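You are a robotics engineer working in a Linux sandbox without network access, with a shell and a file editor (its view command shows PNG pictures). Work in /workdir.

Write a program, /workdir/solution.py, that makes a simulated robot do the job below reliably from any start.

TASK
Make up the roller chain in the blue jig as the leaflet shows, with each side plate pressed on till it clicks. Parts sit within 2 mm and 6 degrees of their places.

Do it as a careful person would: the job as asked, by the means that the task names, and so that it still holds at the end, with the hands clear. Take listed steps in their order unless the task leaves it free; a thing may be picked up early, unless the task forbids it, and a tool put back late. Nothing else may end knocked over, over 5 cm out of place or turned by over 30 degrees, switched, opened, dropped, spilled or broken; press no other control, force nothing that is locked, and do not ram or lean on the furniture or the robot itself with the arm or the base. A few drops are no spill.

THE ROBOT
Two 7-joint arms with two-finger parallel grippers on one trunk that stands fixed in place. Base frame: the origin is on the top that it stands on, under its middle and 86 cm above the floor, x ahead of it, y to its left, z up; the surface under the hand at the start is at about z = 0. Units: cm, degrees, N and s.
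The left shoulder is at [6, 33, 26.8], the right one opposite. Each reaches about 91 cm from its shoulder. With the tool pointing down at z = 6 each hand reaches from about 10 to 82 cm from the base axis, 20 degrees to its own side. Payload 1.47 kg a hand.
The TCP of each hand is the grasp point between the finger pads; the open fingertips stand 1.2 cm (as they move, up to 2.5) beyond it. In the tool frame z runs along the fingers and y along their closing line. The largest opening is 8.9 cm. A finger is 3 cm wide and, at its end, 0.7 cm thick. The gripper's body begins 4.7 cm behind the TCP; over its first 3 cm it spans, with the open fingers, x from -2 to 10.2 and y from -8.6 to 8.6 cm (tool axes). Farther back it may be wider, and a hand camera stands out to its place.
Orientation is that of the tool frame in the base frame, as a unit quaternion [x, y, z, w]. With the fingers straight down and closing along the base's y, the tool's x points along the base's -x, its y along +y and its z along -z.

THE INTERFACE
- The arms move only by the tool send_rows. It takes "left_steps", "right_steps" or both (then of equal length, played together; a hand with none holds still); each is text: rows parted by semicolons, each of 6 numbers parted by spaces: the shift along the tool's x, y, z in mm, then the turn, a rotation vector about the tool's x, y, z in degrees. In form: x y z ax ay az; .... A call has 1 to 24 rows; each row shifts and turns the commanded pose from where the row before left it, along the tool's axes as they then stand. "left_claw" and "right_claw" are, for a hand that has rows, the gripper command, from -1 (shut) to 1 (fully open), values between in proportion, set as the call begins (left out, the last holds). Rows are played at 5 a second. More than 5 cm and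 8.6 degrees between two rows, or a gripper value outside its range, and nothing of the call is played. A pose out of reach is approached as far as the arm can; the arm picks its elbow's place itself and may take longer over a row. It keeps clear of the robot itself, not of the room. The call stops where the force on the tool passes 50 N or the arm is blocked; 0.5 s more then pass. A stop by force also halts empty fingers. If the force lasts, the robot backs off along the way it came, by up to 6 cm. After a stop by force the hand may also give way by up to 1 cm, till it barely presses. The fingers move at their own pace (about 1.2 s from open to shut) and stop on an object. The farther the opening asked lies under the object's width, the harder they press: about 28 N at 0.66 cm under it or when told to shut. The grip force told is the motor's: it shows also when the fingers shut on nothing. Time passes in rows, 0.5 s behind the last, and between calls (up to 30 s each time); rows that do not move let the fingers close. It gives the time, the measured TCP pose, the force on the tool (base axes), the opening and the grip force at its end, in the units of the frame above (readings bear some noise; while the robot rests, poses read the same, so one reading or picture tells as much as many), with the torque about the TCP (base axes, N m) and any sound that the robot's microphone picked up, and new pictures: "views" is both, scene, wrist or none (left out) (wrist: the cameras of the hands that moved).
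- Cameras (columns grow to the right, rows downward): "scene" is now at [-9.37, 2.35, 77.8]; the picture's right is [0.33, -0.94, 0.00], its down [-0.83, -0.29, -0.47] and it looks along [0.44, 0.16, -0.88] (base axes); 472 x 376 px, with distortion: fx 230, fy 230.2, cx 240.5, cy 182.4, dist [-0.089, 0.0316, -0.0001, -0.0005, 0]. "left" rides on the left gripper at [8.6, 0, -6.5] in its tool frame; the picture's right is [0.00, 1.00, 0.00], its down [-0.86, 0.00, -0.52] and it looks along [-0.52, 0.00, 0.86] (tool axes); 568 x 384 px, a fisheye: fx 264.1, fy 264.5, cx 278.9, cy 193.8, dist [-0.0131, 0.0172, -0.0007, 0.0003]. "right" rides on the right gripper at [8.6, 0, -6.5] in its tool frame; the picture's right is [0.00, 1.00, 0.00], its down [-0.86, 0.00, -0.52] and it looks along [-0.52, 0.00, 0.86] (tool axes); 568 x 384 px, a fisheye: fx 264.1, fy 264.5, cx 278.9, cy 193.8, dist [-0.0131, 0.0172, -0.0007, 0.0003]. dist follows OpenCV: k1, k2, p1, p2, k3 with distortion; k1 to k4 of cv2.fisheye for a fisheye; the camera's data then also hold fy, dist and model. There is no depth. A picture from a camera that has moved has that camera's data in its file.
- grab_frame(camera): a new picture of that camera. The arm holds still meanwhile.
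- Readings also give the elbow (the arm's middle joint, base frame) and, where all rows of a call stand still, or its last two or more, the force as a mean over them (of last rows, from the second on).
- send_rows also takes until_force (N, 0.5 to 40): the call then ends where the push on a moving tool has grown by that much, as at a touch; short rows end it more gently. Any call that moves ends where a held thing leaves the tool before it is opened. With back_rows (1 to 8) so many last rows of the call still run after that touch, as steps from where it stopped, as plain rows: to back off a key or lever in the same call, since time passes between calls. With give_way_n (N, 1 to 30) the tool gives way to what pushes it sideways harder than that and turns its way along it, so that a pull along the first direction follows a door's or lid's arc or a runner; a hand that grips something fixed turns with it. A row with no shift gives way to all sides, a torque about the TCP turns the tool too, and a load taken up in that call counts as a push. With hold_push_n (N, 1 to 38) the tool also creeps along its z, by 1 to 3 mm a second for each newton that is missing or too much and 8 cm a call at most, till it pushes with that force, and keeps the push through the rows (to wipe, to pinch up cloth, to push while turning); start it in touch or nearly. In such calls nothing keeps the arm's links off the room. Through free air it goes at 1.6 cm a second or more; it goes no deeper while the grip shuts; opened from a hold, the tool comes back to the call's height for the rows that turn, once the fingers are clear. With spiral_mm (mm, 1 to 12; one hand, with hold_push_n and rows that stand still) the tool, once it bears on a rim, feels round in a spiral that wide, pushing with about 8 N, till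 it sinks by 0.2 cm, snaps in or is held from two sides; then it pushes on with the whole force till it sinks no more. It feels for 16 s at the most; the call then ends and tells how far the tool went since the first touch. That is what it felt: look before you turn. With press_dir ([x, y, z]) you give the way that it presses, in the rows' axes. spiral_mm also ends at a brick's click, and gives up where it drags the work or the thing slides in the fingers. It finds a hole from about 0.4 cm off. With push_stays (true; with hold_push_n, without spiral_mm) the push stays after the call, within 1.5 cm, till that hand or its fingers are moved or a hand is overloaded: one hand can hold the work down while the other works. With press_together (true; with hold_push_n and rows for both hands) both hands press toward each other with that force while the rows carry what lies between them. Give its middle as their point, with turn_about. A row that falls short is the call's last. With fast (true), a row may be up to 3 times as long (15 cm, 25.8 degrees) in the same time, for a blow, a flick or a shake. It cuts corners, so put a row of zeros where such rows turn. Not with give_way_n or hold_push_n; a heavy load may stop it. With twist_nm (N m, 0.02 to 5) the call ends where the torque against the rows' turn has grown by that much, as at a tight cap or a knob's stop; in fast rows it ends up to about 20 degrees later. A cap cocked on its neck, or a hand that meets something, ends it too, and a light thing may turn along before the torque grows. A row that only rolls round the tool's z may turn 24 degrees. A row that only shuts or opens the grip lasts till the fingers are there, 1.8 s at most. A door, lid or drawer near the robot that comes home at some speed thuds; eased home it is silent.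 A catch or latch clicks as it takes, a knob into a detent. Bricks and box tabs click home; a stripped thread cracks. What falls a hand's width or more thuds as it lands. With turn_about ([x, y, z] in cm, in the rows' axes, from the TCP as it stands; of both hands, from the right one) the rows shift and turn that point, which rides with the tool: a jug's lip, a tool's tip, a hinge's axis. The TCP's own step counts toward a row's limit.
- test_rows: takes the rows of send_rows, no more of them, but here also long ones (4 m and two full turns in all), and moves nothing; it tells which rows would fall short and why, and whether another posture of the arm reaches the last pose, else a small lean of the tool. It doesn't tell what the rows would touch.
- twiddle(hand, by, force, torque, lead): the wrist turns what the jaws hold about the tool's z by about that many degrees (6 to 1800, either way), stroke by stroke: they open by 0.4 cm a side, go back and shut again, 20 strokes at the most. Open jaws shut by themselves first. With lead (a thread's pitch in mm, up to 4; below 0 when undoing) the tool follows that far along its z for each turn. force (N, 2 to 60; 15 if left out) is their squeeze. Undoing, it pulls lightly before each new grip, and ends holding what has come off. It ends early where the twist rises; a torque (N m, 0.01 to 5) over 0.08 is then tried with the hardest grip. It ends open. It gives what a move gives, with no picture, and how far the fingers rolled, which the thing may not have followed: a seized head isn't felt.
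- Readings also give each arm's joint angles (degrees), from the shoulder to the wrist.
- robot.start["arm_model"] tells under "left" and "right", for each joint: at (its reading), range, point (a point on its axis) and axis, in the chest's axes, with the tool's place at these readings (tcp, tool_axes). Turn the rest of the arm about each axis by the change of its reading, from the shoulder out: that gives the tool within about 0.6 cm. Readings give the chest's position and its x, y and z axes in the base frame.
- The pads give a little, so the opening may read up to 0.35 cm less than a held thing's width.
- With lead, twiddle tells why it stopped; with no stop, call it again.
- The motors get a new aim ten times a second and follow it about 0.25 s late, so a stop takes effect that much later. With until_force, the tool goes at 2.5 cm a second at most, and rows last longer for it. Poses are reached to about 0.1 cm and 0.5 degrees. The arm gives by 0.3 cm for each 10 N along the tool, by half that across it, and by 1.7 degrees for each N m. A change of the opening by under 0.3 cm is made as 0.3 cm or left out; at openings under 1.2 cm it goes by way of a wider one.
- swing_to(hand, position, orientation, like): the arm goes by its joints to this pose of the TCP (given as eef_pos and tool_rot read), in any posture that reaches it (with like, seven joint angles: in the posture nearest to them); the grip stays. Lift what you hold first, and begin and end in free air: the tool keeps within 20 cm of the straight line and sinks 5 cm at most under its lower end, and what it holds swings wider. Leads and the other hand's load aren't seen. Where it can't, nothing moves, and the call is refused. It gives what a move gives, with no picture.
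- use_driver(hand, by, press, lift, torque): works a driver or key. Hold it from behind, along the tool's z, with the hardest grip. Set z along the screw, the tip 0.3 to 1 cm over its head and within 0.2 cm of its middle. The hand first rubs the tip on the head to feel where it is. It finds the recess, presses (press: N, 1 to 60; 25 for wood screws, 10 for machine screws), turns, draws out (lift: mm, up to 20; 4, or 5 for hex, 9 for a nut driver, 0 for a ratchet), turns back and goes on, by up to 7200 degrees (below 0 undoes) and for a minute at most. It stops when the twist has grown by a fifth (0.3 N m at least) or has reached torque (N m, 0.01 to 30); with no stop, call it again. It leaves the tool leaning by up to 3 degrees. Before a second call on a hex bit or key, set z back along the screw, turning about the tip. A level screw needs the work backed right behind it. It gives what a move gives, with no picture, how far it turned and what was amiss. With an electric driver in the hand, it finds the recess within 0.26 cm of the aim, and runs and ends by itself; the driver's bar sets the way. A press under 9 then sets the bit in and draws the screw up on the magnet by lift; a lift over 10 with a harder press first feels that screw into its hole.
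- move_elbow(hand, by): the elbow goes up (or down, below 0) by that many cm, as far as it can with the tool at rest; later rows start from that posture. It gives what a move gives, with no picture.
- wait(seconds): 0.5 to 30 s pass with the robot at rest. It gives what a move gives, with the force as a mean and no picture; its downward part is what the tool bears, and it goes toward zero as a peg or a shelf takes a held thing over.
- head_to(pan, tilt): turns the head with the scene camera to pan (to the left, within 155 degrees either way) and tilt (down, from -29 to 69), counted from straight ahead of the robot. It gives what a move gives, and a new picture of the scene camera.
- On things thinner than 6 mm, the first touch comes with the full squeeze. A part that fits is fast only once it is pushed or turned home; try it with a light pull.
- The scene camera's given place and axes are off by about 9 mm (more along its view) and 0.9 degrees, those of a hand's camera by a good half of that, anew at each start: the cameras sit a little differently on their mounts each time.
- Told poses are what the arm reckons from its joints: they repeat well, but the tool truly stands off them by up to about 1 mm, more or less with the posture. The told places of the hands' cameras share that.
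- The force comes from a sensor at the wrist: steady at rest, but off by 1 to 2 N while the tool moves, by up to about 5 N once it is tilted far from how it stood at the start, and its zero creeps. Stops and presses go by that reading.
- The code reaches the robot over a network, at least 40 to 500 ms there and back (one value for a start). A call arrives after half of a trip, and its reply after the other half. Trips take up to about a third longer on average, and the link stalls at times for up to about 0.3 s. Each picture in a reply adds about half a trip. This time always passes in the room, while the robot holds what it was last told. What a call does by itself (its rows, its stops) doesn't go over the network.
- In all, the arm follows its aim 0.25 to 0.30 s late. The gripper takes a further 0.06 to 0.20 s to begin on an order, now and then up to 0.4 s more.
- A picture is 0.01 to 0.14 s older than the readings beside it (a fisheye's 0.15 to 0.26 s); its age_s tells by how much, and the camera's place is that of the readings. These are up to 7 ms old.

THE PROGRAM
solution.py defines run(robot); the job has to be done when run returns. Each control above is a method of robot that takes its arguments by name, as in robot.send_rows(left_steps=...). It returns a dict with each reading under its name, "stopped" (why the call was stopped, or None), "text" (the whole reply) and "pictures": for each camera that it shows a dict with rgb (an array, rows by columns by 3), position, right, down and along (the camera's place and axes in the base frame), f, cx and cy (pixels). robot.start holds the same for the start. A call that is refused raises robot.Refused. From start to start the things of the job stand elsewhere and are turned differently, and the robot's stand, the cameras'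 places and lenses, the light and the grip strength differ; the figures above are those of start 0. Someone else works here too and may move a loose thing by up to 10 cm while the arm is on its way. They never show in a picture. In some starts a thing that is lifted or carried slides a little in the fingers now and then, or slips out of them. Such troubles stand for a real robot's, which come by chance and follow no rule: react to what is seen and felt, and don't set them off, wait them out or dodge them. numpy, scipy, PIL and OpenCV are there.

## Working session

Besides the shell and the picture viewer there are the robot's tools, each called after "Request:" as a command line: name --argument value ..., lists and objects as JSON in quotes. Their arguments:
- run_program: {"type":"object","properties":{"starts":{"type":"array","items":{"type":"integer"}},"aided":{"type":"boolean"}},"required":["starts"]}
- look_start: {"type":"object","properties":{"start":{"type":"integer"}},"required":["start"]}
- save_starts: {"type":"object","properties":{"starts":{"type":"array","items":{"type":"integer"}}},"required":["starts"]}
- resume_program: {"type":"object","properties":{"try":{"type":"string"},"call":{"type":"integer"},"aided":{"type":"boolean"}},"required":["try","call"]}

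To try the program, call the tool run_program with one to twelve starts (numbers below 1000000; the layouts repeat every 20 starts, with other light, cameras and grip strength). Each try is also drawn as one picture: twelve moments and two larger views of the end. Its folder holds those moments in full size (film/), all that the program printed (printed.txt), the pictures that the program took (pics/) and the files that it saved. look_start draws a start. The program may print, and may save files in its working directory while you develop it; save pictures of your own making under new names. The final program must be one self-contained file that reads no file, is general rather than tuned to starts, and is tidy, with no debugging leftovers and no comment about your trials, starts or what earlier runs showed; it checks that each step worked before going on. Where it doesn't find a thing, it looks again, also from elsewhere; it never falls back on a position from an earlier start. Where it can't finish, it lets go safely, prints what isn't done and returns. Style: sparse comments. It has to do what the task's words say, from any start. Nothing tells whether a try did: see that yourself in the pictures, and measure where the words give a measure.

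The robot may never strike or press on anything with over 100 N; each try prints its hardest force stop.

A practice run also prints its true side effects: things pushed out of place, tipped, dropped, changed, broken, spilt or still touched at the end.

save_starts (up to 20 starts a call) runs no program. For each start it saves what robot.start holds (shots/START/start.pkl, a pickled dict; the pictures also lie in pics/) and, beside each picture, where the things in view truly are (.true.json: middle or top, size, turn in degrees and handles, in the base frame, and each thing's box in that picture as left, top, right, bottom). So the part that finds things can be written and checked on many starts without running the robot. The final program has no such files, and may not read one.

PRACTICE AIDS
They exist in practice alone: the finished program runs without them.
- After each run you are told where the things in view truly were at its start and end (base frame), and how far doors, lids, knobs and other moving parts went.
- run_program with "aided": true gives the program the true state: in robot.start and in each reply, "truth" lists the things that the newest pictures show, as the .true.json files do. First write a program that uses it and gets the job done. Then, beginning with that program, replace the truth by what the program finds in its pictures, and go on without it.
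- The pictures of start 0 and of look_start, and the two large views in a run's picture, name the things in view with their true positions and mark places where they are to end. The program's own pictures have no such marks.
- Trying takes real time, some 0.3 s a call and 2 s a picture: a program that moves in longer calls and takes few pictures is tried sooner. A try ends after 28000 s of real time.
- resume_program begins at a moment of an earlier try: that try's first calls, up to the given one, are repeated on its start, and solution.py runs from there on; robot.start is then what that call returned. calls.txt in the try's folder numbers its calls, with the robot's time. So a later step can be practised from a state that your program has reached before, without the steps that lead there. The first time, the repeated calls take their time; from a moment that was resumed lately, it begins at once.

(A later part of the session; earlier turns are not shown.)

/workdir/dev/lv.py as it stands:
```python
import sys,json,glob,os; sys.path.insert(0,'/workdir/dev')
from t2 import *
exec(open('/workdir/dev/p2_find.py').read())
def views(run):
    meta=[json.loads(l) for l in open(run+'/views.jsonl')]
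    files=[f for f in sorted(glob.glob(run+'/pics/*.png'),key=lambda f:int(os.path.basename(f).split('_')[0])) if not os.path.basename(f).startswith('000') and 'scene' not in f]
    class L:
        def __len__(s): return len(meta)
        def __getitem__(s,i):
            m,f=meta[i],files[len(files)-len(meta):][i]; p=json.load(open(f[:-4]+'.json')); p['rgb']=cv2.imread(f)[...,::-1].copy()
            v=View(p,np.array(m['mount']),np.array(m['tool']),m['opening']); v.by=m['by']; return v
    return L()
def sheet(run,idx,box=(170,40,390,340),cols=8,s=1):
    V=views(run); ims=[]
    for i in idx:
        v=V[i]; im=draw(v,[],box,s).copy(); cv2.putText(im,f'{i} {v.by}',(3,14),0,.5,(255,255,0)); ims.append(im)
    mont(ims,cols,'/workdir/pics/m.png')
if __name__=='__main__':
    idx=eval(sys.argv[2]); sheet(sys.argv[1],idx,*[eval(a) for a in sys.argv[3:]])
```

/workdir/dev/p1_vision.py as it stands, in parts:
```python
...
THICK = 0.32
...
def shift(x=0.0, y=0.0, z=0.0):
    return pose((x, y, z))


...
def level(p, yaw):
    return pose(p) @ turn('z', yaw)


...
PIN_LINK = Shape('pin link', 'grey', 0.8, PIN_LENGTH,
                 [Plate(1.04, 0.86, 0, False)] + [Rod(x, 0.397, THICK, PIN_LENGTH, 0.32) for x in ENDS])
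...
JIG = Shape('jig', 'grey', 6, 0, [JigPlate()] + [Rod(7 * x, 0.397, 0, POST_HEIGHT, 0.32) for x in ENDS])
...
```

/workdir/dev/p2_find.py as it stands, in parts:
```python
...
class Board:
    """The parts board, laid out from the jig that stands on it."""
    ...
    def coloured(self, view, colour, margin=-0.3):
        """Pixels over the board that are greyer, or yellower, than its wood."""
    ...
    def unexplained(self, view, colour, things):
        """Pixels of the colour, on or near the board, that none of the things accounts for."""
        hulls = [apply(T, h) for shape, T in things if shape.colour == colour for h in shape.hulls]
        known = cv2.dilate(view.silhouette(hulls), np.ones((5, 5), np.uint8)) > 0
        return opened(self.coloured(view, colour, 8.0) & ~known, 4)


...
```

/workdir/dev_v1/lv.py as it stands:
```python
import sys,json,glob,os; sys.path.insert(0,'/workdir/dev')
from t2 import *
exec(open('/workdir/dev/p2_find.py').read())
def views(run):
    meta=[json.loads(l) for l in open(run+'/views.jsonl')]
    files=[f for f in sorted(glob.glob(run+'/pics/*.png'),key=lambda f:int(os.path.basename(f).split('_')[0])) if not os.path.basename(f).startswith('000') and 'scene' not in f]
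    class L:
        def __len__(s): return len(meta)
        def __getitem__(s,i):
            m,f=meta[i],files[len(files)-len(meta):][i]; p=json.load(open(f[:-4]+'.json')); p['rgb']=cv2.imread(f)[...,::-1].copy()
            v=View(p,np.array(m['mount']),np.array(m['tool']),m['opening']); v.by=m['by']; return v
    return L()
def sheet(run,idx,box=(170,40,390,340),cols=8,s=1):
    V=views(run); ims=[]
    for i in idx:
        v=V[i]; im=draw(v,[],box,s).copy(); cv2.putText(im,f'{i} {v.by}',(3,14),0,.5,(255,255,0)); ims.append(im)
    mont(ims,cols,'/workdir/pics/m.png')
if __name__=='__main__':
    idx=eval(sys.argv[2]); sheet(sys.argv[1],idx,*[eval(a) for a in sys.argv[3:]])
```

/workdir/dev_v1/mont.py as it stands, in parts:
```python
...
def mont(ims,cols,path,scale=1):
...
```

```bash
cd /workdir; f(){ grep -v -E "^(held|pin |jig|placed|touch|INSERT|SPIRAL|part)|went since|heard: snap" runs/011_start$1/log.txt | awk '/^  view/{v=$2; next}{print "v" v, $0}' | cut -c1-190; }; f 17 | head -60
```

```text
v8 CALIBRATED [36.31 21.02 4.77 0.00 0.00 90.08] [0.20 -0.03 0.42 -0.60 0.11 0.22] [0.98 0.97 0.96 0.95 0.94 0.94 0.88 0.85 0.96]
v11 SURVEY r(-22.0 11.0 84 0.87) r(-20.0 -7.0 86 0.91) r(-22.0 -1.0 94 0.89) r(-20.0 5.0 92 0.90) s(-7.6 10.9 89 0.92) s(0.4 10.9 89 0.92) p(20.0 -4.5 93 0.79) p(21.2 2.5 84 0.84) p(20.0 9.5
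v20   NOTE t=141.5 move [35.22 36.49 15.01] left hand out of reach, approached as far as the arm can: row 5 (row 5: joint 4 at its end (1 is at the shoulder); short by 0.0 cm and 3.0 degrees
v20 SABOTAGE pin link topple [15.50 1.11] 18.12
v20 DROPPED
v23 SURVEY p(20.0 9.6 93 0.89) s(8.3 10.9 90 0.97) s(0.4 10.9 89 0.91) r(-22.0 11.0 84 0.88) r(-20.0 -7.0 87 0.89) r(-22.0 -1.0 94 0.91) r(-20.0 5.0 91 0.88) s(-7.6 10.9 89 0.92)
v23 strays [17.44 2.43 -0.49] [2.23 3.05 -0.50] [9.12 3.06 -0.49] [11.92 25.09 -3.71]
v26 askew pin link [17.39 2.63 -0.74 0.07 0.00 -90.05] tilt 101.18 up [-0.97 -0.13 -0.19] scores [0.66 0.65 0.55 0.54 0.51 0.36] T [35.25 38.65 4.29 -71.78 -84.43 67.94]
v26 pinch merit 0.40 yaw 8.15 pitch 0.00 along 0.60 room 0.25 bite 0.60 skew 1.34 askew 101.18 w 4.61
v26 pinched 4.51 [0.02 -0.00 -0.03]
v26   NOTE t=219.4 move [34.28 40.28 12.44] stopped in row 7 (left hand): the held thing left the tool; the commanded pose is now the measured one
v26 DROPPED
v29 SURVEY p(20.0 9.5 93 0.88) s(8.3 10.8 91 0.98) s(0.4 10.9 89 0.92) r(-22.0 11.0 84 0.87) r(-20.0 -7.0 86 0.89) r(-22.0 -1.0 94 0.91) r(-20.0 5.0 92 0.89) s(-7.5 10.9 89 0.92)
v29 strays [20.67 -2.87 -0.49] [9.47 2.64 1.01] [0.17 3.06 -0.50] [11.81 25.12 -3.71]
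v32 askew pin link [20.25 -2.96 -0.76 0.07 0.00 -90.05] tilt 101.77 up [-0.04 -0.98 -0.20] scores [0.71 0.71 0.47 0.43 0.37 0.32] T [39.33 42.89 4.30 101.78 -1.02 -2.58]
v32 pinch merit 2.20 yaw -92.11 pitch -12.00 along -1.80 room 0.23 bite 0.60 skew 1.18 askew 34.77 w 4.61
v32 pinched 4.51 [-0.08 -0.06 0.11]
v32 SET DOWN [26.00 -0.00 -1.50 0.05 -0.04 0.24] pitch 55 short 0.05
v35 SURVEY p(20.0 9.5 93 0.88) s(8.4 10.8 91 0.97) s(0.4 10.9 89 0.92) r(-22.0 11.0 84 0.87) r(-20.0 -7.0 86 0.87) r(-22.0 -1.0 94 0.89) r(-20.0 5.0 91 0.88) s(-7.6 10.9 90 0.91)
v35 strays [27.64 -0.60 -0.48] [9.56 2.35 1.01] [-12.56 0.78 0.99] [11.82 25.13 -3.71]
v38 askew pin link [27.67 -0.63 -0.74 0.07 0.00 -90.05] tilt 101.35 up [0.07 0.98 -0.20] scores [0.72 0.71 0.60 0.54 0.51 0.42] T [36.81 47.13 4.29 -101.33 2.83 -3.53]
v38 pinch merit 2.42 yaw 86.13 pitch -12.00 along -1.80 room 0.25 bite 0.60 skew 0.81 askew 34.35 w 4.61
v38 pinched 4.51 [-0.04 0.09 0.04]
v38 SET DOWN [26.00 -0.00 -1.50 0.05 -0.04 0.16] pitch 55 short 0.02
v41 SURVEY p(20.0 9.5 93 0.90) s(8.3 10.8 91 0.96) s(0.4 10.9 89 0.92) r(-22.1 11.0 85 0.88) r(-20.0 -7.0 86 0.91) r(-22.0 -1.0 94 0.88) r(-20.0 5.0 91 0.89) s(-7.6 10.9 89 0.93)
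v41 strays [27.66 0.57 -0.48] [7.95 3.04 -0.49] [-12.56 0.29 0.99] [11.74 25.13 -3.71]
v44 askew pin link [27.77 0.34 -0.75 0.07 0.00 -90.05] tilt 102.90 up [-0.09 0.97 -0.22] scores [0.73 0.73 0.59 0.55 0.50 0.39] T [36.10 47.24 4.33 -102.78 -5.32 2.98]
v44 pinch merit 2.32 yaw 95.24 pitch -12.00 along -1.80 room 0.24 bite 0.60 skew 0.85 askew 35.90 w 4.61
v44 pinched 4.51 [0.04 -0.08 -0.05]
v44 SET DOWN [26.00 -0.00 -1.50 0.05 -0.04 0.19] pitch 55 short 0.04
v47 SURVEY p(20.0 9.5 93 0.89) s(8.3 10.8 91 0.97) s(0.4 10.9 89 0.92) r(-22.0 11.0 84 0.88) r(-20.0 -7.0 86 0.89) r(-22.0 -1.0 95 0.87) r(-20.0 5.0 92 0.87) s(-7.6 10.9 90 0.93)
v47 strays [27.91 0.70 -0.48] [5.10 3.06 -0.49] [11.85 25.11 -3.71]
v50 askew pin link [27.89 0.56 -0.75 0.07 0.00 -90.05] tilt 102.70 up [-0.15 0.96 -0.22] scores [0.76 0.76 0.59 0.51 0.50 0.38] T [35.98 47.37 4.33 -102.44 -8.34 6.40]
v50 pinch merit 2.38 yaw 99.16 pitch -12.00 along -1.80 room 0.25 bite 0.60 skew 0.18 askew 35.70 w 4.61
v50 pinched 4.51 [0.03 0.05 0.06]
v50 SET DOWN [26.00 -0.00 -1.50 0.05 -0.04 0.04] pitch 55 short 0.05
v53 SURVEY p(20.0 9.5 93 0.89) s(8.4 10.8 92 0.97) s(0.4 10.9 89 0.92) r(-22.0 11.0 84 0.86) r(-20.0 -7.0 86 0.87) r(-22.0 -1.0 94 0.91) r(-20.0 5.0 92 0.87) s(-7.6 11.0 90 0.91)
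v53 strays [27.68 0.01 -0.48] [7.84 3.05 -0.49] [-12.53 -0.01 0.99] [11.85 25.11 -3.71]
v56 askew pin link [27.71 -0.12 -0.76 0.07 0.00 -90.05] tilt 102.61 up [-0.01 0.98 -0.22] scores [0.73 0.72 0.58 0.49 0.42 0.37] T [36.42 47.18 4.31 -102.61 -0.61 0.07]
v56 pinch merit 2.52 yaw 90.45 pitch -24.00 along -1.80 room 0.23 bite 0.60 skew 0.28 askew 25.00 w 4.61
v56 pinched 4.51 [-0.01 0.10 0.05]
v56 SET DOWN [26.00 -0.00 -1.50 0.05 -0.04 0.06] pitch 55 short 0.06
v59 SURVEY p(20.0 9.5 93 0.89) p(25.4 -0.1 14 0.85) s(8.3 10.8 91 0.97) s(0.3 10.9 89 0.93) r(-22.0 11.0 84 0.87) r(-20.0 -7.0 87 0.91) r(-22.0 -1.0 94 0.91) r(-20.0 5.0 91 0.88) s(-7.5 10.9
v63   NOTE t=715.0 move [36.24 19.24 13.20] stopped in row 16 (left hand): the held thing left the tool; the commanded pose is now the measured one
v63 DROPPED
v66 SURVEY r(-22.0 11.0 84 0.87) r(-20.0 -7.0 86 0.88) r(-22.0 -1.0 94 0.89) r(-20.0 5.0 91 0.89) s(-7.6 10.9 89 0.92) s(0.4 10.9 89 0.92) p(20.0 9.5 93 0.88) s(8.3 10.8 91 0.98)
v66 strays [7.77 3.04 -0.49] [1.23 3.05 -0.50] [11.83 25.12 -3.71]
v69 askew pin link [10.24 1.09 -0.72 0.07 0.00 -90.05] tilt 68.86 up [0.92 -0.14 0.36] scores [0.46 0.41 0.35 0.33 0.27 0.21] T [33.71 31.52 3.42 48.77 53.70 58.61]
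v69 pinch merit -5.71 yaw -13.80 pitch -0.00 along 1.80 room -0.41 bite 0.15 skew 9.14 askew 25.00 w 3.35
v69 pinched 0.76 [-0.07 -0.69 0.62]
v72 SURVEY p(20.4 9.4 93 0.88) s(8.8 10.7 90 0.98) s(0.8 10.8 89 0.91) r(-21.6 10.9 84 0.89) r(-19.6 -7.1 86 0.88) r(-21.6 -1.1 94 0.91) r(-19.6 4.9 91 0.90) s(-7.2 10.9 90 0.92)
v72 strays [3.18 2.91 1.00] [-12.10 1.30 0.99] [11.90 25.09 -3.71]
v75 askew pin link [3.17 -0.14 1.70 0.07 0.00 -90.05] tilt 0.17 up [0.00 -0.00 1.00] scores [0.74 0.35 0.31 0.30 0.25 0.22] T [36.44 24.22 4.81 0.15 0.09 68.08]
v75 pinch merit 3.05 yaw -111.92 pitch 0.00 along -0.00 room 0.25 bite 0.60 skew 0.16 askew 25.00 w 0.79
v75 pinched 0.81 [0.07 0.01 0.10]
v75 SET DOWN [4.00 -8.00 -1.50 -0.06 -0.07 180.00] pitch 0 short 0.13
v78 SURVEY p(20.4 9.4 93 0.88) s(8.8 10.8 89 0.97) p(3.9 -8.0 90 0.79) s(0.8 10.8 89 0.91) r(-21.7 11.0 84 0.88) r(-19.6 -7.1 86 0.88) r(-21.6 -1.1 95 0.87) r(-19.6 4.9 92 0.87) s(-7.2 10.9 
v79 STRUCK OFF pin link -5.08
v82 SURVEY r(-21.6 10.9 84 0.88) r(-19.6 -7.1 86 0.88) r(-21.6 -1.1 94 0.90) r(-19.6 4.9 92 0.90) s(-7.2 10.8 90 0.92) p(3.9 -8.0 89 0.82) s(0.8 10.8 89 0.92) p(20.4 9.4 93 0.89) s(8.8 10.7 
v82 strays [2.94 2.92 1.00] [11.84 25.08 -3.71]
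```

```bash
cd /workdir && f(){ grep -v -E "^(held|pin |jig|touch|INSERT|SPIRAL|SURVEY)|went since|heard: snap" runs/011_start$1/log.txt | awk '/^  view/{v=$2; next}{print "v" v, $0}' | cut -c1-170; }; f 17 | sed -n '/STRUCK/,$p' | head -30; cat dev/ms.py; rm -f pics/m.png; python3 dev/ms.py "(60,40,500,330)" 1 3 011_start17:64,65,66,70,71,72
```

```text
v79 STRUCK OFF pin link -5.08
v82 strays [2.94 2.92 1.00] [11.84 25.08 -3.71]
v85 askew pin link [6.49 0.28 1.06 0.07 0.00 -90.05] tilt 160.02 up [0.29 0.19 -0.94] scores [0.33 0.23 0.16 0.13 0.07 0.07] T [35.56 27.24 7.32 136.47 110.19 30.75]
v85 SHOULDER [15.00 -29.60 -57.70 139.40 0.80 70.30 58.70] [2.50 -38.10 -36.00 138.50 -21.90 75.00 80.60]
v94 CALIBRATED [36.48 21.46 4.79 0.00 0.00 89.73] [0.32 -0.27 0.15 -0.12 0.16 0.27] [0.93 0.86 0.85 0.88 0.90 0.90 0.84 0.78 0.87]
v97 strays [10.76 3.41 1.00] [11.21 24.56 -3.79]
v100 SHOULDER [15.00 -34.60 -51.20 138.70 -16.50 73.00 16.00] [11.30 -42.80 -41.90 137.70 -27.60 78.20 26.60]
v103 strays [-4.78 2.55 1.00] [3.63 2.55 1.00] [0.88 -3.15 -0.50] [11.30 24.89 -3.79] [-38.08 -5.21 -3.79]
v106 askew pin link [-5.23 0.62 2.11 0.00 0.00 -89.73] tilt 107.66 up [0.95 -0.01 -0.30] scores [0.29 0.25 0.21 0.16 0.14 0.09] T [34.29 16.25 7.39 42.43 101.15 30.58]
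v109 askew pin link [5.19 1.86 -1.71 0.00 0.00 -89.73] tilt 108.94 up [0.95 -0.01 -0.32] scores [0.46 0.22 0.21 0.19 0.14 0.10] T [33.11 26.67 3.61 81.15 84.07 57.60]
v109 pinch merit -6.90 yaw 0.44 pitch -24.00 along -1.20 room -0.59 bite 0.25 skew 1.10 askew 29.95 w 4.62
v109   NOTE t=1172.7 move [35.80 25.95 13.63] right hand out of reach, approached as far as the arm can: row 21 (row 21: the arm is stretched; short by 0.4 cm and 8.0 deg
v109   NOTE t=1175.6 move [35.98 26.36 11.55] right hand out of reach, approached as far as the arm can: row 1 (row 1: the arm is stretched; short by 0.6 cm and 0.0 degre
v110   NOTE t=1181.5 move [35.94 26.22 12.60] right hand out of reach, approached as far as the arm can: row 1 (row 1: the arm is stretched; short by 1.6 cm and 0.0 degre
v112 strays [5.76 -1.05 1.00] [-7.62 0.92 1.00] [13.32 26.76 -3.79] [-38.02 -5.20 -3.79] [6.89 27.04 -3.79]
v115 askew pin link [5.35 0.68 0.86 0.00 0.00 -89.73] tilt 119.23 up [0.87 -0.00 -0.49] scores [0.41 0.35 0.27 0.22 0.21 0.18] T [34.41 26.82 6.44 134.88 43.21 79.07]
v118 askew pin link [-5.05 0.30 2.42 0.00 0.00 -89.73] tilt 110.72 up [0.94 -0.00 -0.35] scores [0.37 0.28 0.26 0.22 0.21 0.17] T [34.64 16.42 7.78 90.53 79.60 62.36]
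v120 part p [3.55 -7.84 -1.54 -0.00 -0.00 -179.61] [0.80 0.76] lean 0.30
v122 SLID
v122 SET DOWN [0.00 -8.00 -1.50 0.00 0.00 179.77] pitch 0 short 0.10
import sys; sys.path.insert(0,'/workdir/dev')
from lv import *
box=eval(sys.argv[1]); s=int(sys.argv[2]); cols=int(sys.argv[3]); ims=[]
for a in sys.argv[4:]:
    r,idx=a.split(':'); V=views(glob.glob('/workdir/runs/'+r)[0])
    for i in eval(idx+','):
        v=V[i]; im=draw(v,[],box,s).copy(); cv2.putText(im,f'{r[-7:]} {i} {v.by}',(3,14),0,.5,(255,255,0)); ims.append(im)
mont(ims,cols,'/workdir/pics/m.png')
```

View /workdir/pics/m.png

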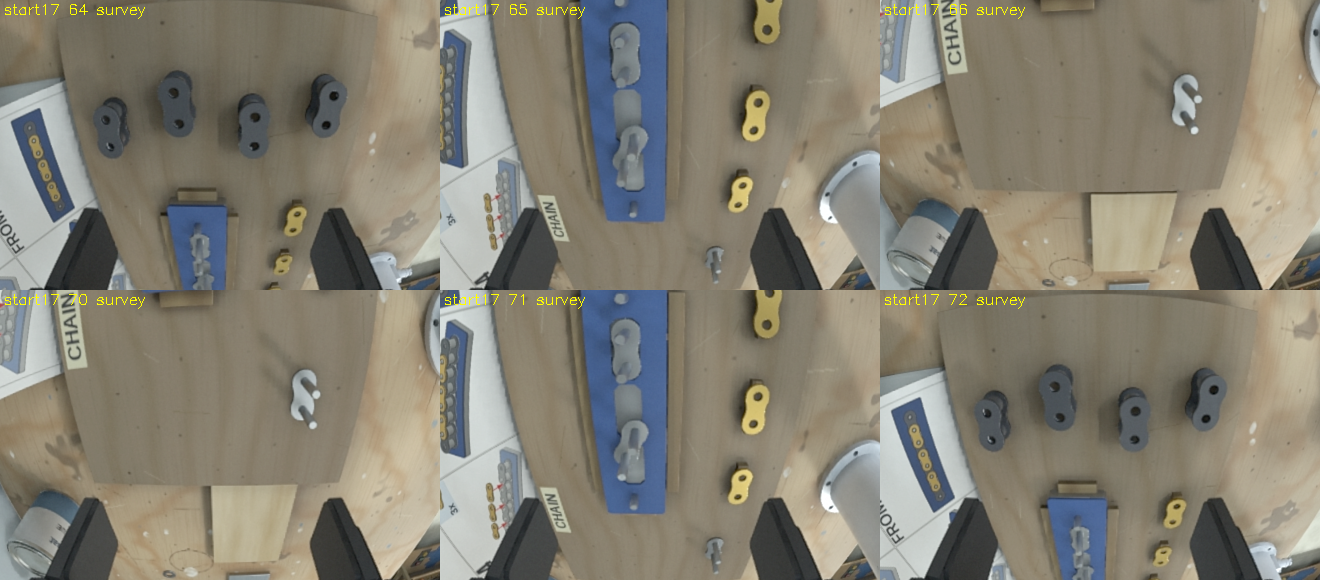

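```bash
cd /workdir && cat > dev/t8.py <<'E'
from lv import *
V=views('/workdir/runs/011_start17'); jig=level([36.31,21.02,4.77],90.08); b=Board(jig)
known=[(JIG,jig),(PIN_LINK,jig@shift(-5.08,0,-THICK))]
ims=[]
for i in (64,65,67,68,73,75):
    v=V[i]; m=b.unexplained(v,'grey',known)>0; c=b.coloured(v,'grey',8.)
    im=v.rgb.copy(); im[c]=im[c]*.6+[0,90,0]; im[m]=im[m]*.5+[128,0,0]
    ims.append(im.clip(0,255).astype(np.uint8)[20:350,70:500])
mont(ims,3,'/workdir/pics/m.png')
E
rm -f pics/m.png; cd dev && python3 t8.py; cd ..; f(){ grep -v -E "^(held|pin |jig|placed|touch|INSERT|SPIRAL|part|SURVEY)|went since|heard: snap" runs/011_start$1/log.txt | awk '/^  view/{v=$2; next}{print "v" v, $0}' | cut -c1-170; }; f 16 | head -48
```

```text
v8 CALIBRATED [36.30 20.99 4.80 0.00 0.00 90.08] [-0.46 -0.83 0.91 -0.15 -0.24 -0.10] [0.99 0.98 0.95 0.95 0.93 0.94 0.87 0.86 0.99]
v20 SABOTAGE pin link edge [-2.04 -3.79] -8.32
v20 DROPPED
v23 strays [-2.24 -6.92 -0.51] [11.85 25.23 -3.76]
v26 askew pin link [-2.19 -7.25 -0.79 0.08 0.01 -90.02] tilt 100.71 up [0.98 0.09 -0.19] scores [0.84 0.49 0.47 0.43 0.42 0.34] T [41.97 18.67 4.31 72.79 82.19 66.46]
v26 pinch merit -0.07 yaw 95.69 pitch -12.00 along 0.60 room 0.25 bite 0.43 skew 8.80 askew 100.53 w 0.38
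v26 pinched 0.32 [0.04 0.02 0.10]
v26 SET DOWN [-26.00 4.00 -1.50 0.08 0.01 -91.97] pitch 0 short 0.03
v29 strays [-25.73 3.87 -0.52] [8.84 2.81 1.01] [-12.50 2.09 0.99] [-12.65 -0.97 0.99] [11.81 25.22 -3.76]
v32 askew pin link [-26.11 3.84 -0.77 0.08 0.01 -90.02] tilt 101.26 up [0.01 -0.98 -0.20] scores [0.73 0.73 0.73 0.51 0.43 0.38] T [32.47 -3.52 4.35 101.25 1.27 -0.56]
v32 pinch merit 1.51 yaw -89.46 pitch -12.00 along 0.60 room 0.25 bite 0.23 skew 1.74 askew 34.26 w 3.33
v32 pinched 3.17 [-0.03 0.01 0.12]
v32   NOTE t=263.6 descend [32.33 -3.37 7.70] stopped in row 14 (left hand): the held thing left the tool; the commanded pose is now the measured one
v32 DROPPED
v35 strays [-28.28 3.64 -0.52] [-12.67 -0.84 0.99] [11.81 25.21 -3.76]
v38 askew pin link [-28.58 3.71 -0.84 0.08 0.01 -90.02] tilt 102.94 up [-0.50 -0.83 -0.22] scores [0.73 0.72 0.55 0.49 0.45 0.39] T [33.43 -6.22 4.33 -32.24 -122.81 97.01
v38 pinch merit 2.08 yaw -120.70 pitch -12.00 along -1.80 room 0.25 bite 0.50 skew 1.59 askew 35.94 w 4.62
v38 pinched 4.52 [-0.17 0.04 0.10]
v38 SET DOWN [26.00 0.00 -1.50 0.06 -0.04 0.36] pitch 55 short -0.00
v41 strays [-12.64 0.40 0.99] [27.44 1.86 -0.48] [11.83 25.19 -3.76]
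v44 askew pin link [-8.87 2.09 -1.30 0.08 0.01 -90.02] tilt 104.88 up [0.97 -0.00 -0.26] scores [0.45 0.41 0.32 0.30 0.24 0.21] T [32.65 12.13 3.92 74.41 83.72 57.18]
v44 pinch merit -4.81 yaw 1.72 pitch -12.00 along -1.80 room -0.15 bite 0.05 skew 1.69 askew 37.92 w 3.47
v44 pinched 0.00 [0.07 -0.08 0.31]
v47 strays [27.59 0.68 -0.48] [9.54 2.68 1.01] [11.98 25.21 -3.76]
v50 askew pin link [27.70 0.62 -0.76 0.08 0.01 -90.02] tilt 103.32 up [-0.21 0.95 -0.23] scores [0.74 0.74 0.55 0.53 0.44 0.38] T [36.02 47.16 4.39 -102.75 -12.06 8.27]
v50 pinch merit 2.36 yaw 102.70 pitch -12.00 along -1.80 room 0.25 bite 0.60 skew 0.86 askew 36.32 w 4.61
v50 pinched 4.52 [-0.03 0.11 -0.02]
v50 SET DOWN [26.00 0.00 -1.50 0.06 -0.04 0.20] pitch 55 short 0.01
v75 SABOTAGE roller link jig [-4.45 -1.19] -12.53
v75 DROPPED
v78 strays [-3.88 -7.91 -0.52] [8.80 3.06 -0.48] [-7.46 -2.51 0.98] [12.04 25.21 -3.75]
v81 askew roller link [-3.99 -7.75 -0.36 0.15 -0.05 -89.97] tilt 89.13 up [0.98 0.19 0.02] scores [0.81 0.72 0.61 0.47 0.40 0.36] T [42.92 16.80 4.44 62.27 77.09 77.19]
v81 pinch merit 0.60 yaw 101.15 pitch 0.00 along -0.00 room 0.25 bite 0.60 skew 0.86 askew 89.13 w 2.26
v81 pinched 2.23 [-0.01 -0.11 -0.00]
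v81   NOTE t=688.1 move [42.12 12.54 12.91] stopped in row 6 (left hand): the held thing left the tool; the commanded pose is now the measured one
v81 DROPPED
v84 strays [-4.76 -7.18 -0.52] [6.33 3.07 -0.48] [-7.28 -2.51 0.98] [-12.70 -0.91 0.97] [11.86 25.17 -3.75]
v87 askew roller link [-5.01 -7.17 -0.33 0.15 -0.05 -89.97] tilt 89.75 up [0.87 0.49 0.00] scores [0.81 0.60 0.55 0.42 0.40 0.37] T [42.46 15.46 4.48 52.41 90.07 90.14]
v87 pinch merit 2.81 yaw -150.74 pitch -12.00 along -1.20 room 0.25 bite 0.60 skew 0.35 askew 25.00 w 4.93
v87 pinched 4.91 [0.01 -0.11 0.09]
v87 SET DOWN [-26.00 2.00 -1.50 -0.21 -0.10 180.00] pitch 55 short -0.11
v97 SLID
v97 SET DOWN [2.00 -8.00 -1.50 0.21 0.10 -179.90] pitch 0 short 0.19
v121 PRESS [0.05 -0.08 0.02] [-3.00 2.60 21.30] True
v124 SABOTAGE side plate edge [2.20 -3.16] 3.03
v124 DROPPED
v131 AWKWARD
v134 askew side plate [2.26 -5.55 -0.99 0.16 -0.01 -89.97] tilt 16.39 up [0.28 -0.01 0.96] scores [0.80 0.80 0.80 0.80 0.80 0.36] T [41.77 23.32 3.65 10.16 14.11 67.24]Traceback (most recent call last):
  File "/workdir/dev/t8.py", line 1, in <module>
    from lv import *
  File "/workdir/dev/lv.py", line 2, in <module>
    from t2 import *
  File "/workdir/dev/t2.py", line 2, in <module>
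    exec(open('dev/p1_vision.py').read()); from mont import mont
         ~~~~^^^^^^^^^^^^^^^^^^^^
FileNotFoundError: [Errno 2] No such file or directory: 'dev/p1_vision.py'
```

View /workdir/pics/m.png

```text
The path /workdir/pics/m.png does not exist. Please provide a valid path.
```

```bash
cd /workdir && python3 dev/t8.py; f(){ grep -v -E "^(held|pin |jig|placed|touch|INSERT|SPIRAL|SURVEY)|went since|heard: snap" runs/011_start$1/log.txt | awk '/^  view/{v=$2; next}{print "v" v, $0}' | cut -c1-150; }; f 16 | sed -n '/SABOTAGE side/,$p' | head -22; echo; f 7 | grep -v "^v[0-9]* part" | cut -c1-150 | awk 'NR<=75'
```

```text
v124 SABOTAGE side plate edge [2.20 -3.16] 3.03
v124 DROPPED
v131 part s [2.35 -5.58 -1.47 -0.13 -0.16 159.76] [0.80 0.47] lean 5.06
v131 AWKWARD
v134 askew side plate [2.26 -5.55 -0.99 0.16 -0.01 -89.97] tilt 16.39 up [0.28 -0.01 0.96] scores [0.80 0.80 0.80 0.80 0.80 0.36] T [41.77 23.32 3.65 
v134 pinch merit -4.27 yaw 68.49 pitch 0.00 along -0.60 room -0.35 bite 0.22 skew 6.34 askew 25.00 w 2.08
v141 part s [2.32 -5.59 -1.40 -0.13 -0.16 159.64] [0.73 0.48] lean 4.64
v141 AWKWARD
v144 askew side plate [2.26 -5.54 -0.94 0.16 -0.01 -89.97] tilt 16.54 up [0.28 -0.01 0.96] scores [0.79 0.79 0.79 0.79 0.78 0.33] T [41.75 23.32 3.69 
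v144 pinch merit -3.82 yaw -111.40 pitch 0.00 along 0.60 room -0.30 bite 0.21 skew 6.57 askew 25.00 w 2.08
v151 part s [2.35 -5.58 -1.46 -0.13 -0.16 159.87] [0.77 0.41] lean 3.63
v151 AWKWARD
v154 askew side plate [2.24 -5.53 -0.93 0.16 -0.01 -89.97] tilt 15.94 up [0.27 -0.01 0.96] scores [0.78 0.78 0.78 0.77 0.77 0.37] T [41.75 23.31 3.71 
v154 pinch merit -3.85 yaw 68.48 pitch 0.00 along -0.60 room -0.31 bite 0.21 skew 5.94 askew 25.00 w 2.08
v161 part s [2.35 -5.58 -1.47 -0.13 -0.16 159.78] [0.83 0.40] lean 3.85
v161 AWKWARD
v164 askew side plate [2.27 -5.55 -0.94 0.16 -0.01 -89.97] tilt 16.28 up [0.28 -0.01 0.96] scores [0.79 0.79 0.79 0.79 0.79 0.33] T [41.77 23.33 3.69 
v164 pinch merit -3.78 yaw -111.43 pitch 0.00 along 0.60 room -0.30 bite 0.22 skew 6.22 askew 25.00 w 2.08
v171 part s [2.34 -5.59 -1.48 -0.13 -0.16 159.93] [0.80 0.37] lean 3.89
v171 AWKWARD
v174 askew side plate [2.25 -5.54 -0.96 0.16 -0.01 -89.97] tilt 15.88 up [0.27 -0.01 0.96] scores [0.78 0.78 0.78 0.78 0.78 0.33] T [41.76 23.31 3.68 
v174 pinch merit -3.87 yaw 68.52 pitch 0.00 along -0.60 room -0.31 bite 0.22 skew 5.85 askew 25.00 w 2.08

v8 CALIBRATED [36.42 21.03 4.63 0.00 0.00 89.97] [-0.52 -0.31 0.34 -0.18 0.45 0.27] [0.99 0.99 0.93 0.93 0.89 0.94 0.85 0.84 0.97]
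v20 SABOTAGE pin link topple [15.50 -3.20] -21.93
v20 DROPPED
v23 strays [13.00 -2.33 -0.51] [11.86 25.08 -3.62]
v26 askew pin link [13.73 -2.68 -0.52 -0.00 0.06 -89.91] tilt 116.06 up [0.37 0.82 -0.44] scores [0.81 0.81 0.58 0.48 0.44 0.40] T [38.54 33.43 4.83 2
v26 pinch merit 2.37 yaw 66.16 pitch -24.00 along -1.20 room 0.25 bite 0.60 skew 0.36 askew 37.06 w 4.61
v26 pinched 4.48 [-0.02 0.10 0.06]
v26 SET DOWN [26.00 0.00 -1.50 0.03 0.04 0.16] pitch 55 short 0.07
v29 strays [27.57 0.32 -0.52] [11.93 25.05 -3.62]
v32 askew pin link [27.79 0.20 -0.85 -0.00 0.06 -89.91] tilt 101.38 up [-0.08 0.98 -0.20] scores [0.72 0.72 0.72 0.57 0.51 0.43] T [36.41 47.25 4.11 -
v32 pinch merit 2.13 yaw 95.10 pitch -12.00 along -1.80 room 0.25 bite 0.51 skew 1.25 askew 34.38 w 4.61
v32 pinched 4.51 [0.02 0.02 0.07]
v32 SET DOWN [26.00 2.00 -1.50 0.03 0.04 0.25] pitch 55 short 0.11
v35 strays [27.57 2.22 -0.52] [-12.63 1.33 1.01] [11.90 25.04 -3.62]
v38 askew pin link [27.78 2.08 -0.84 -0.00 0.06 -89.91] tilt 101.16 up [-0.06 0.98 -0.19] scores [0.74 0.74 0.63 0.59 0.56 0.43] T [34.49 47.24 4.12 -
v38 pinch merit 2.16 yaw 93.98 pitch -12.00 along -1.80 room 0.25 bite 0.51 skew 1.08 askew 34.16 w 4.61
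v38 pinched 4.51 [-0.01 0.09 0.11]
v38 SET DOWN [26.00 2.00 -1.50 0.03 0.04 0.21] pitch 55 short 0.09
v41 strays [27.58 2.22 -0.52] [11.95 25.06 -3.62]
v44 askew pin link [27.76 2.13 -0.85 -0.00 0.06 -89.91] tilt 100.97 up [-0.06 0.98 -0.19] scores [0.76 0.76 0.61 0.55 0.53 0.42] T [34.44 47.22 4.10 -
v44 pinch merit 2.07 yaw 93.74 pitch -12.00 along -1.80 room 0.24 bite 0.51 skew 1.31 askew 33.97 w 4.61
v44 pinched 4.51 [0.08 0.07 0.06]
v44 SET DOWN [26.00 2.00 -1.50 0.03 0.04 0.25] pitch 55 short 0.08
v47 strays [27.89 2.77 -0.52] [-12.52 1.51 1.01] [11.89 25.06 -3.62]
v50 askew pin link [27.95 2.64 -0.85 -0.00 0.06 -89.91] tilt 100.99 up [-0.18 0.96 -0.19] scores [0.70 0.69 0.56 0.53 0.45 0.36] T [34.13 47.43 4.10 -
v50 pinch merit 2.16 yaw 100.82 pitch -12.00 along -1.80 room 0.25 bite 0.51 skew 1.21 askew 33.99 w 4.61
v50 pinched 4.51 [-0.03 0.04 0.14]
v50 SET DOWN [26.00 2.00 -1.50 0.03 0.04 0.23] pitch 55 short 0.07
v53 strays [27.44 2.30 -0.52] [11.86 25.05 -3.62]
v56 askew pin link [27.59 2.12 -0.87 -0.00 0.06 -89.91] tilt 102.03 up [-0.08 0.97 -0.21] scores [0.73 0.73 0.65 0.58 0.54 0.35] T [34.48 47.05 4.11 -
v56 pinch merit 2.13 yaw 95.09 pitch -12.00 along -1.80 room 0.25 bite 0.51 skew 0.97 askew 35.03 w 4.61
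v56 pinched 4.51 [-0.06 0.08 0.08]
v56 SET DOWN [26.00 2.00 -1.50 0.03 0.04 0.20] pitch 55 short 0.09
v59 strays [27.50 2.41 -0.52] [11.86 25.05 -3.62]
v62 askew pin link [27.75 2.25 -0.83 -0.00 0.06 -89.91] tilt 100.90 up [-0.08 0.98 -0.19] scores [0.73 0.73 0.62 0.55 0.51 0.42] T [34.35 47.20 4.12 -
v62 pinch merit 2.14 yaw 95.00 pitch -12.00 along -1.80 room 0.25 bite 0.50 skew 1.66 askew 33.90 w 4.62
v62 pinched 4.51 [-0.03 0.10 0.07]
v62 SET DOWN [26.00 2.00 -1.50 0.03 0.04 0.32] pitch 55 short 0.09
v87 SABOTAGE roller link jig [-3.68 -0.27] -3.07
v87 DROPPED
v90 strays [-2.08 -1.68 1.00] [-12.60 1.47 1.00] [12.15 25.05 -3.58]
v93 askew roller link [-2.68 -2.40 0.71 0.09 0.04 -89.95] tilt 59.99 up [-0.87 -0.02 0.50] scores [0.31 0.26 0.25 0.25 0.23 0.21] T [39.78 18.37 4.78 
v96 askew roller link [-9.08 1.15 0.96 0.09 0.04 -89.95] tilt 60.23 up [-0.87 0.01 0.50] scores [0.12 0.10 0.09 0.07 0.06 0.04] T [36.23 11.93 5.03 -7
v96 SHOULDER [15.00 -30.00 -55.50 139.00 -5.70 70.90 5.70] [5.60 -39.30 -38.50 138.00 -23.50 76.00 22.70]
v105 CALIBRATED [36.27 21.03 4.69 0.00 0.00 90.01] [-0.10 -0.26 0.06 -0.15 0.25 0.73] [0.84 0.83 0.86 0.85 0.80 0.81 0.78 0.62 0.81]
v108 strays [-3.98 -3.15 -0.50] [-7.33 -3.31 -0.50] [11.81 24.43 -3.69]
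v111 askew roller link [-3.10 -2.24 0.07 -0.00 -0.00 -90.01] tilt 74.78 up [-0.96 -0.00 0.26] scores [0.35 0.32 0.31 0.27 0.25 0.24] T [39.59 17.93 4.
v114 askew roller link [-2.97 -2.35 -0.24 -0.00 -0.00 -90.01] tilt 82.73 up [-0.99 0.10 0.13] scores [0.30 0.29 0.28 0.23 0.23 0.21] T [39.72 17.94 4.
v117 strays [-2.81 2.08 1.00] [-6.72 -2.23 1.00] [11.81 24.76 -3.69] [-37.72 -5.19 -3.69]
v120 askew roller link [-3.70 -0.29 4.06 -0.00 -0.00 -90.01] tilt 0.36 up [-0.01 -0.00 1.00] scores [0.83 0.77 0.31 0.29 0.27 0.22] T [36.57 17.33 7.6
v120 pinch merit 3.05 yaw 85.18 pitch 0.00 along -0.00 room 0.25 bite 0.60 skew 0.32 askew 25.00 w 2.40
v120 pinched 2.40 [-0.01 0.06 -0.03]
v120 SET DOWN [-4.00 -8.00 -1.50 0.00 0.00 0.00] pitch 0 short 0.00
v150 PRESS [0.03 -0.05 0.08] [-1.80 -3.20 27.80] True
v153 SABOTAGE side plate stand [1.21 9.39] -23.31
v153 DROPPED
v160 NO ROOM
v160 AWKWARD
v163 askew side plate [1.27 9.24 -0.86 0.05 -0.03 -90.07] tilt 24.79 up [0.42 -0.03 0.91] scores [0.83 0.83 0.83 0.83 0.56 0.48] T [26.97 22.29 3.69 1
v163 pinch merit 0.22 yaw 160.00 pitch 0.00 along 1.80 room 0.25 bite 0.10 skew 10.66 askew 25.00 w 1.30
v163 pinched 0.00 [-0.02 -0.02 0.07]
v170 NO ROOM
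v170 AWKWARD
v173 askew side plate [1.28 9.02 -0.89 0.05 -0.03 -90.07] tilt 19.57 up [0.33 -0.00 0.94] scores [0.87 0.86 0.86 0.86 0.86 0.86] T [27.20 22.30 3.66 1
v173 pinch merit -0.31 yaw 159.76 pitch 0.00 along -1.80 room 0.10 bite 0.17 skew 4.99 askew 25.00 w 4.38
v173 pinched 4.51 [-0.01 0.08 0.11]
v173 SET DOWN [-14.00 8.00 -1.50 -0.03 -0.05 90.00] pitch 0 short 0.04
v180   NOTE t=1425.2 shut [28.42 7.09 6.03] stops so far: 1, the hardest at 50 N | stopped in row 1 (right hand): the force on the tool passed its lim
v180   NOTE t=1426.6 open [28.43 7.09 6.01] stops so far: 1, the hardest at 50 N
v180 GRAB FAILED [0.00 0.03 0.24] 3.58
v180   NOTE t=1427.8 move [28.39 7.06 10.06] stops so far: 1, the hardest at 50 N
v180 AWKWARD
v180   NOTE t=1432.0 move [28.39 7.09 13.63] stops so far: 1, the hardest at 50 N
v181   NOTE t=1438.0 move [28.37 7.09 13.62] stops so far: 1, the hardest at 50 N
v182   NOTE t=1443.0 move [28.40 7.11 13.62] stops so far: 1, the hardest at 50 N
```

View /workdir/pics/m.png

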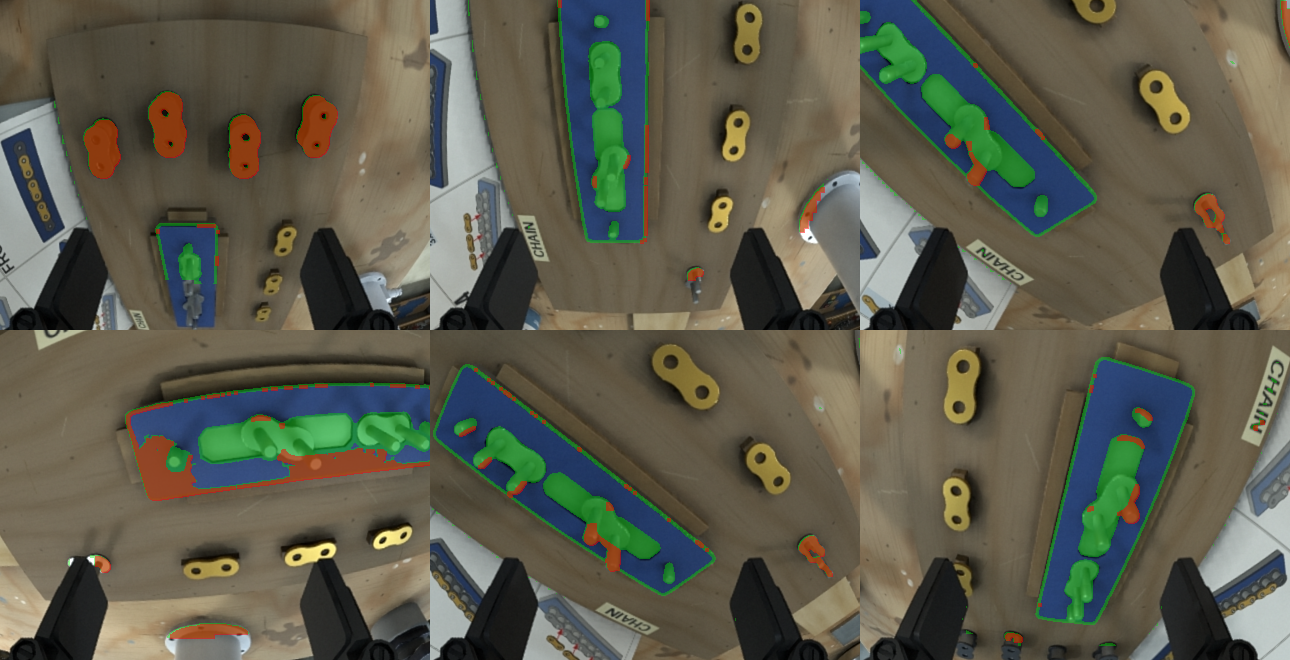

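```bash
cd /workdir && sed -n '/view 177 /,$p' runs/011_start7/log.txt | sed 's/stops so far: 1, the hardest at 50 N//' | grep -v -E "NOTE t=[0-9.]+ [a-z_]+ \[[^]]*\] *$" | cut -c1-260 | head -70; grep -h -B4 -A3 "passed its lim" runs/009_start10/log.txt | cut -c1-260
```

```text
  view 177 t=1410.5 in_seat right w 6.02 q 44 36 21 88 -14 58 -21
placed r [0.00 0.03 -0.07 0.00 -0.00 0.30] 0.73
  view 178 t=1412.7 in_seat right w 6.02 q 49 46 19 70 -16 65 -19
placed r [-0.00 0.01 -0.04 0.00 -0.00 0.01] 0.86
  view 179 t=1417.0 pick right w 3.58 q 32 0 24 138 0 41 -30
  view 180 t=1419.9 locate right w 3.58 q 35 10 25 129 -7 40 -22
part s [-13.96 7.87 -1.52 0.01 -0.05 -0.92] [0.95 0.95] lean 0.83
  NOTE t=1425.2 shut [28.42 7.09 6.03]  | stopped in row 1 (right hand): the force on the tool passed its limit at 50 N (the readings are from after the stop); the commanded pose is now the measured one
GRAB FAILED [0.00 0.03 0.24] 3.58
AWKWARD
  view 181 t=1433.1 views_round right w 8.90 q 28 5 32 127 -4 47 -116
  view 182 t=1439.0 views_round right w 8.90 q 35 5 26 127 -3 47 2
  view 183 t=1444.1 views_round right w 8.90 q 40 5 20 127 -2 48 122
askew side plate [-13.81 6.94 -1.42 0.05 -0.03 -90.07] tilt 0.05 up [0.00 0.00 1.00] scores [0.93 0.93 0.93 0.93 0.93 0.45] T [29.36 7.21 3.14 -0.02 0.05 87.87]
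pinch merit 0.82 yaw 87.87 pitch 0.00 along -0.00 room 0.13 bite 0.26 skew 0.02 askew 25.00 w 2.07
pinched 1.98 [-0.02 -0.01 0.07]
SET DOWN [-14.00 6.00 -1.50 0.01 -0.05 -0.00] pitch 0 short -0.03
  view 184 t=1476.0 survey right w 8.90 q 20 -3 20 131 1 51 -50
  view 185 t=1479.2 survey right w 8.90 q 36 27 25 92 -13 62 -25
  view 186 t=1482.3 survey right w 8.90 q 49 41 24 70 -16 71 -16
SURVEY s(-13.9 6.1 87 0.92) s(8.3 10.8 90 0.93)
  view 187 t=1485.1 in_seat right w 5.95 q 41 37 24 87 -16 58 -19
placed r [0.03 0.03 -0.01 -0.00 -0.00 0.45] 0.76
  view 188 t=1487.5 in_seat right w 5.95 q 47 46 22 71 -18 65 -18
placed r [-0.00 0.02 -0.04 0.00 -0.00 0.25] 0.87
  view 189 t=1491.9 pick right w 3.55 q 27 2 28 136 -1 41 -30
  view 190 t=1494.8 locate right w 3.55 q 30 12 28 127 -9 41 -22
part s [-14.01 6.05 -1.60 0.01 -0.05 -1.60] [0.94 0.03] lean 0.45
AWKWARD
  view 191 t=1500.2 views_round right w 8.90 q 22 7 36 125 -6 48 -115
  view 192 t=1506.1 views_round right w 8.90 q 31 7 27 125 -4 48 2
  view 193 t=1511.2 views_round right w 8.90 q 38 6 20 125 -3 48 122
askew side plate [-17.76 10.34 -1.32 0.05 -0.03 -90.07] tilt 8.05 up [-0.14 -0.00 0.99] scores [0.85 0.58 0.57 0.43 0.39 0.37] T [25.98 3.26 3.24 -6.63 -6.23 96.58]
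pinch merit 1.60 yaw 6.71 pitch -0.00 along -0.00 room 0.21 bite 0.24 skew 0.72 askew 25.00 w 4.61
  NOTE t=1528.4 shut [26.05 3.35 5.98]  | stopped in row 1 (right hand): the held thing left the tool; the commanded pose is now the measured one
pinched 0.00 [0.09 0.09 0.36]
  view 194 t=1535.9 survey right w 8.90 q 31 -3 9 131 1 52 -49
  view 195 t=1539.6 survey right w 8.90 q 43 26 15 92 -8 61 -28
  view 196 t=1542.5 survey right w 8.90 q 54 40 16 71 -11 69 -19
SURVEY s(-18.7 10.1 95 0.90) s(8.3 10.8 90 0.94)
  view 197 t=1545.3 in_seat right w 6.02 q 47 35 16 88 -10 57 -23
placed r [0.04 0.04 -0.00 0.00 -0.00 0.18] 0.77
  view 198 t=1547.7 in_seat right w 6.02 q 52 45 15 71 -12 65 -21
placed r [-0.01 0.01 -0.03 0.00 -0.00 0.04] 0.83
  view 199 t=1551.8 pick right w 3.58 q 37 -8 19 147 3 40 -42
  view 200 t=1554.7 locate right w 3.58 q 38 1 22 140 0 38 -34
part s [-18.63 10.17 -1.51 0.01 -0.05 5.11] [0.92 0.95] lean 1.17
  view 201 t=1560.8 grab right w 1.98 q 38 6 21 141 -4 32 -31
  view 202 t=1565.9 place right w 1.98 q 44 27 15 99 -9 54 -26
held s 0.87 0.74 px 0.20
  view 203 t=1569.3 place right w 1.98 q 48 36 15 87 -10 57 -22
held s 0.87 0.71 px 0.18
jig [0.08 -0.01 0.00 0.01 0.01 0.09] [0.92 0.98]
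pin 0.83
pin 0.83
INSERT s 0 0 [0.07 0.03 -0.17] [0.40 -1.10 1.00]
  view 204 t=1582.2 in_seat right w 6.02 q 45 31 16 95 -10 54 -24
placed s [-0.01 0.02 0.09 -0.00 -0.00 -1.78] 0.78
touch [-0.00 0.03 0.21]
PRESS [0.09 0.07 0.17] [-2.20 -4.00 29.50] False
touch [0.05 0.05 0.21]
PRESS [0.15 0.14 0.14] [-0.40 -2.10 28.70] False
touch [0.02 0.08 0.23]
PRESS [0.14 0.18 0.16] [-2.10 -3.50 29.50] False
  view 205 t=1660.8 pick right w 3.58 q 55 34 19 91 -13 56 -10
  view 206 t=1663.7 locate right w 3.58 q 59 46 18 73 -14 62 -9
part s [8.43 10.49 -0.76 0.00 -0.06 -0.43] [0.95 0.88] lean 0.26
  view 207 t=1669.8 grab right w 1.98 q 60 48 18 75 -15 58 -9
  view 208 t=1674.2 place right w 1.98 q 46 36 18 85 -12 60 -22
held s 0.85 0.70 px 0.17
aim [-2.52 -0.00 0.00 0.00 0.00 0.47] 2.56
lined up [0.03 -0.01 3.06] 0.01
INSERT roller link 0 0 [0.03 -0.05 -2.84] [-0.20 -0.60 -0.60]
lined up [0.02 -0.01 3.10] 0.01
  NOTE t=273.9 descend [36.32 18.38 7.41] stops so far: 1, the hardest at 50 N | stopped in row 5 (left hand): the force on the tool passed its limit at 50 N (the readings are from after the stop); the commanded pose is now the measured one
INSERT roller link 0 0 [-0.04 -0.01 0.06] [-0.40 -0.40 -0.80]
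  NOTE t=275.1 grip [36.32 18.37 7.40] stops so far: 1, the hardest at 50 N
  NOTE t=276.4 move [36.34 18.31 11.28] stops so far: 1, the hardest at 50 N
```

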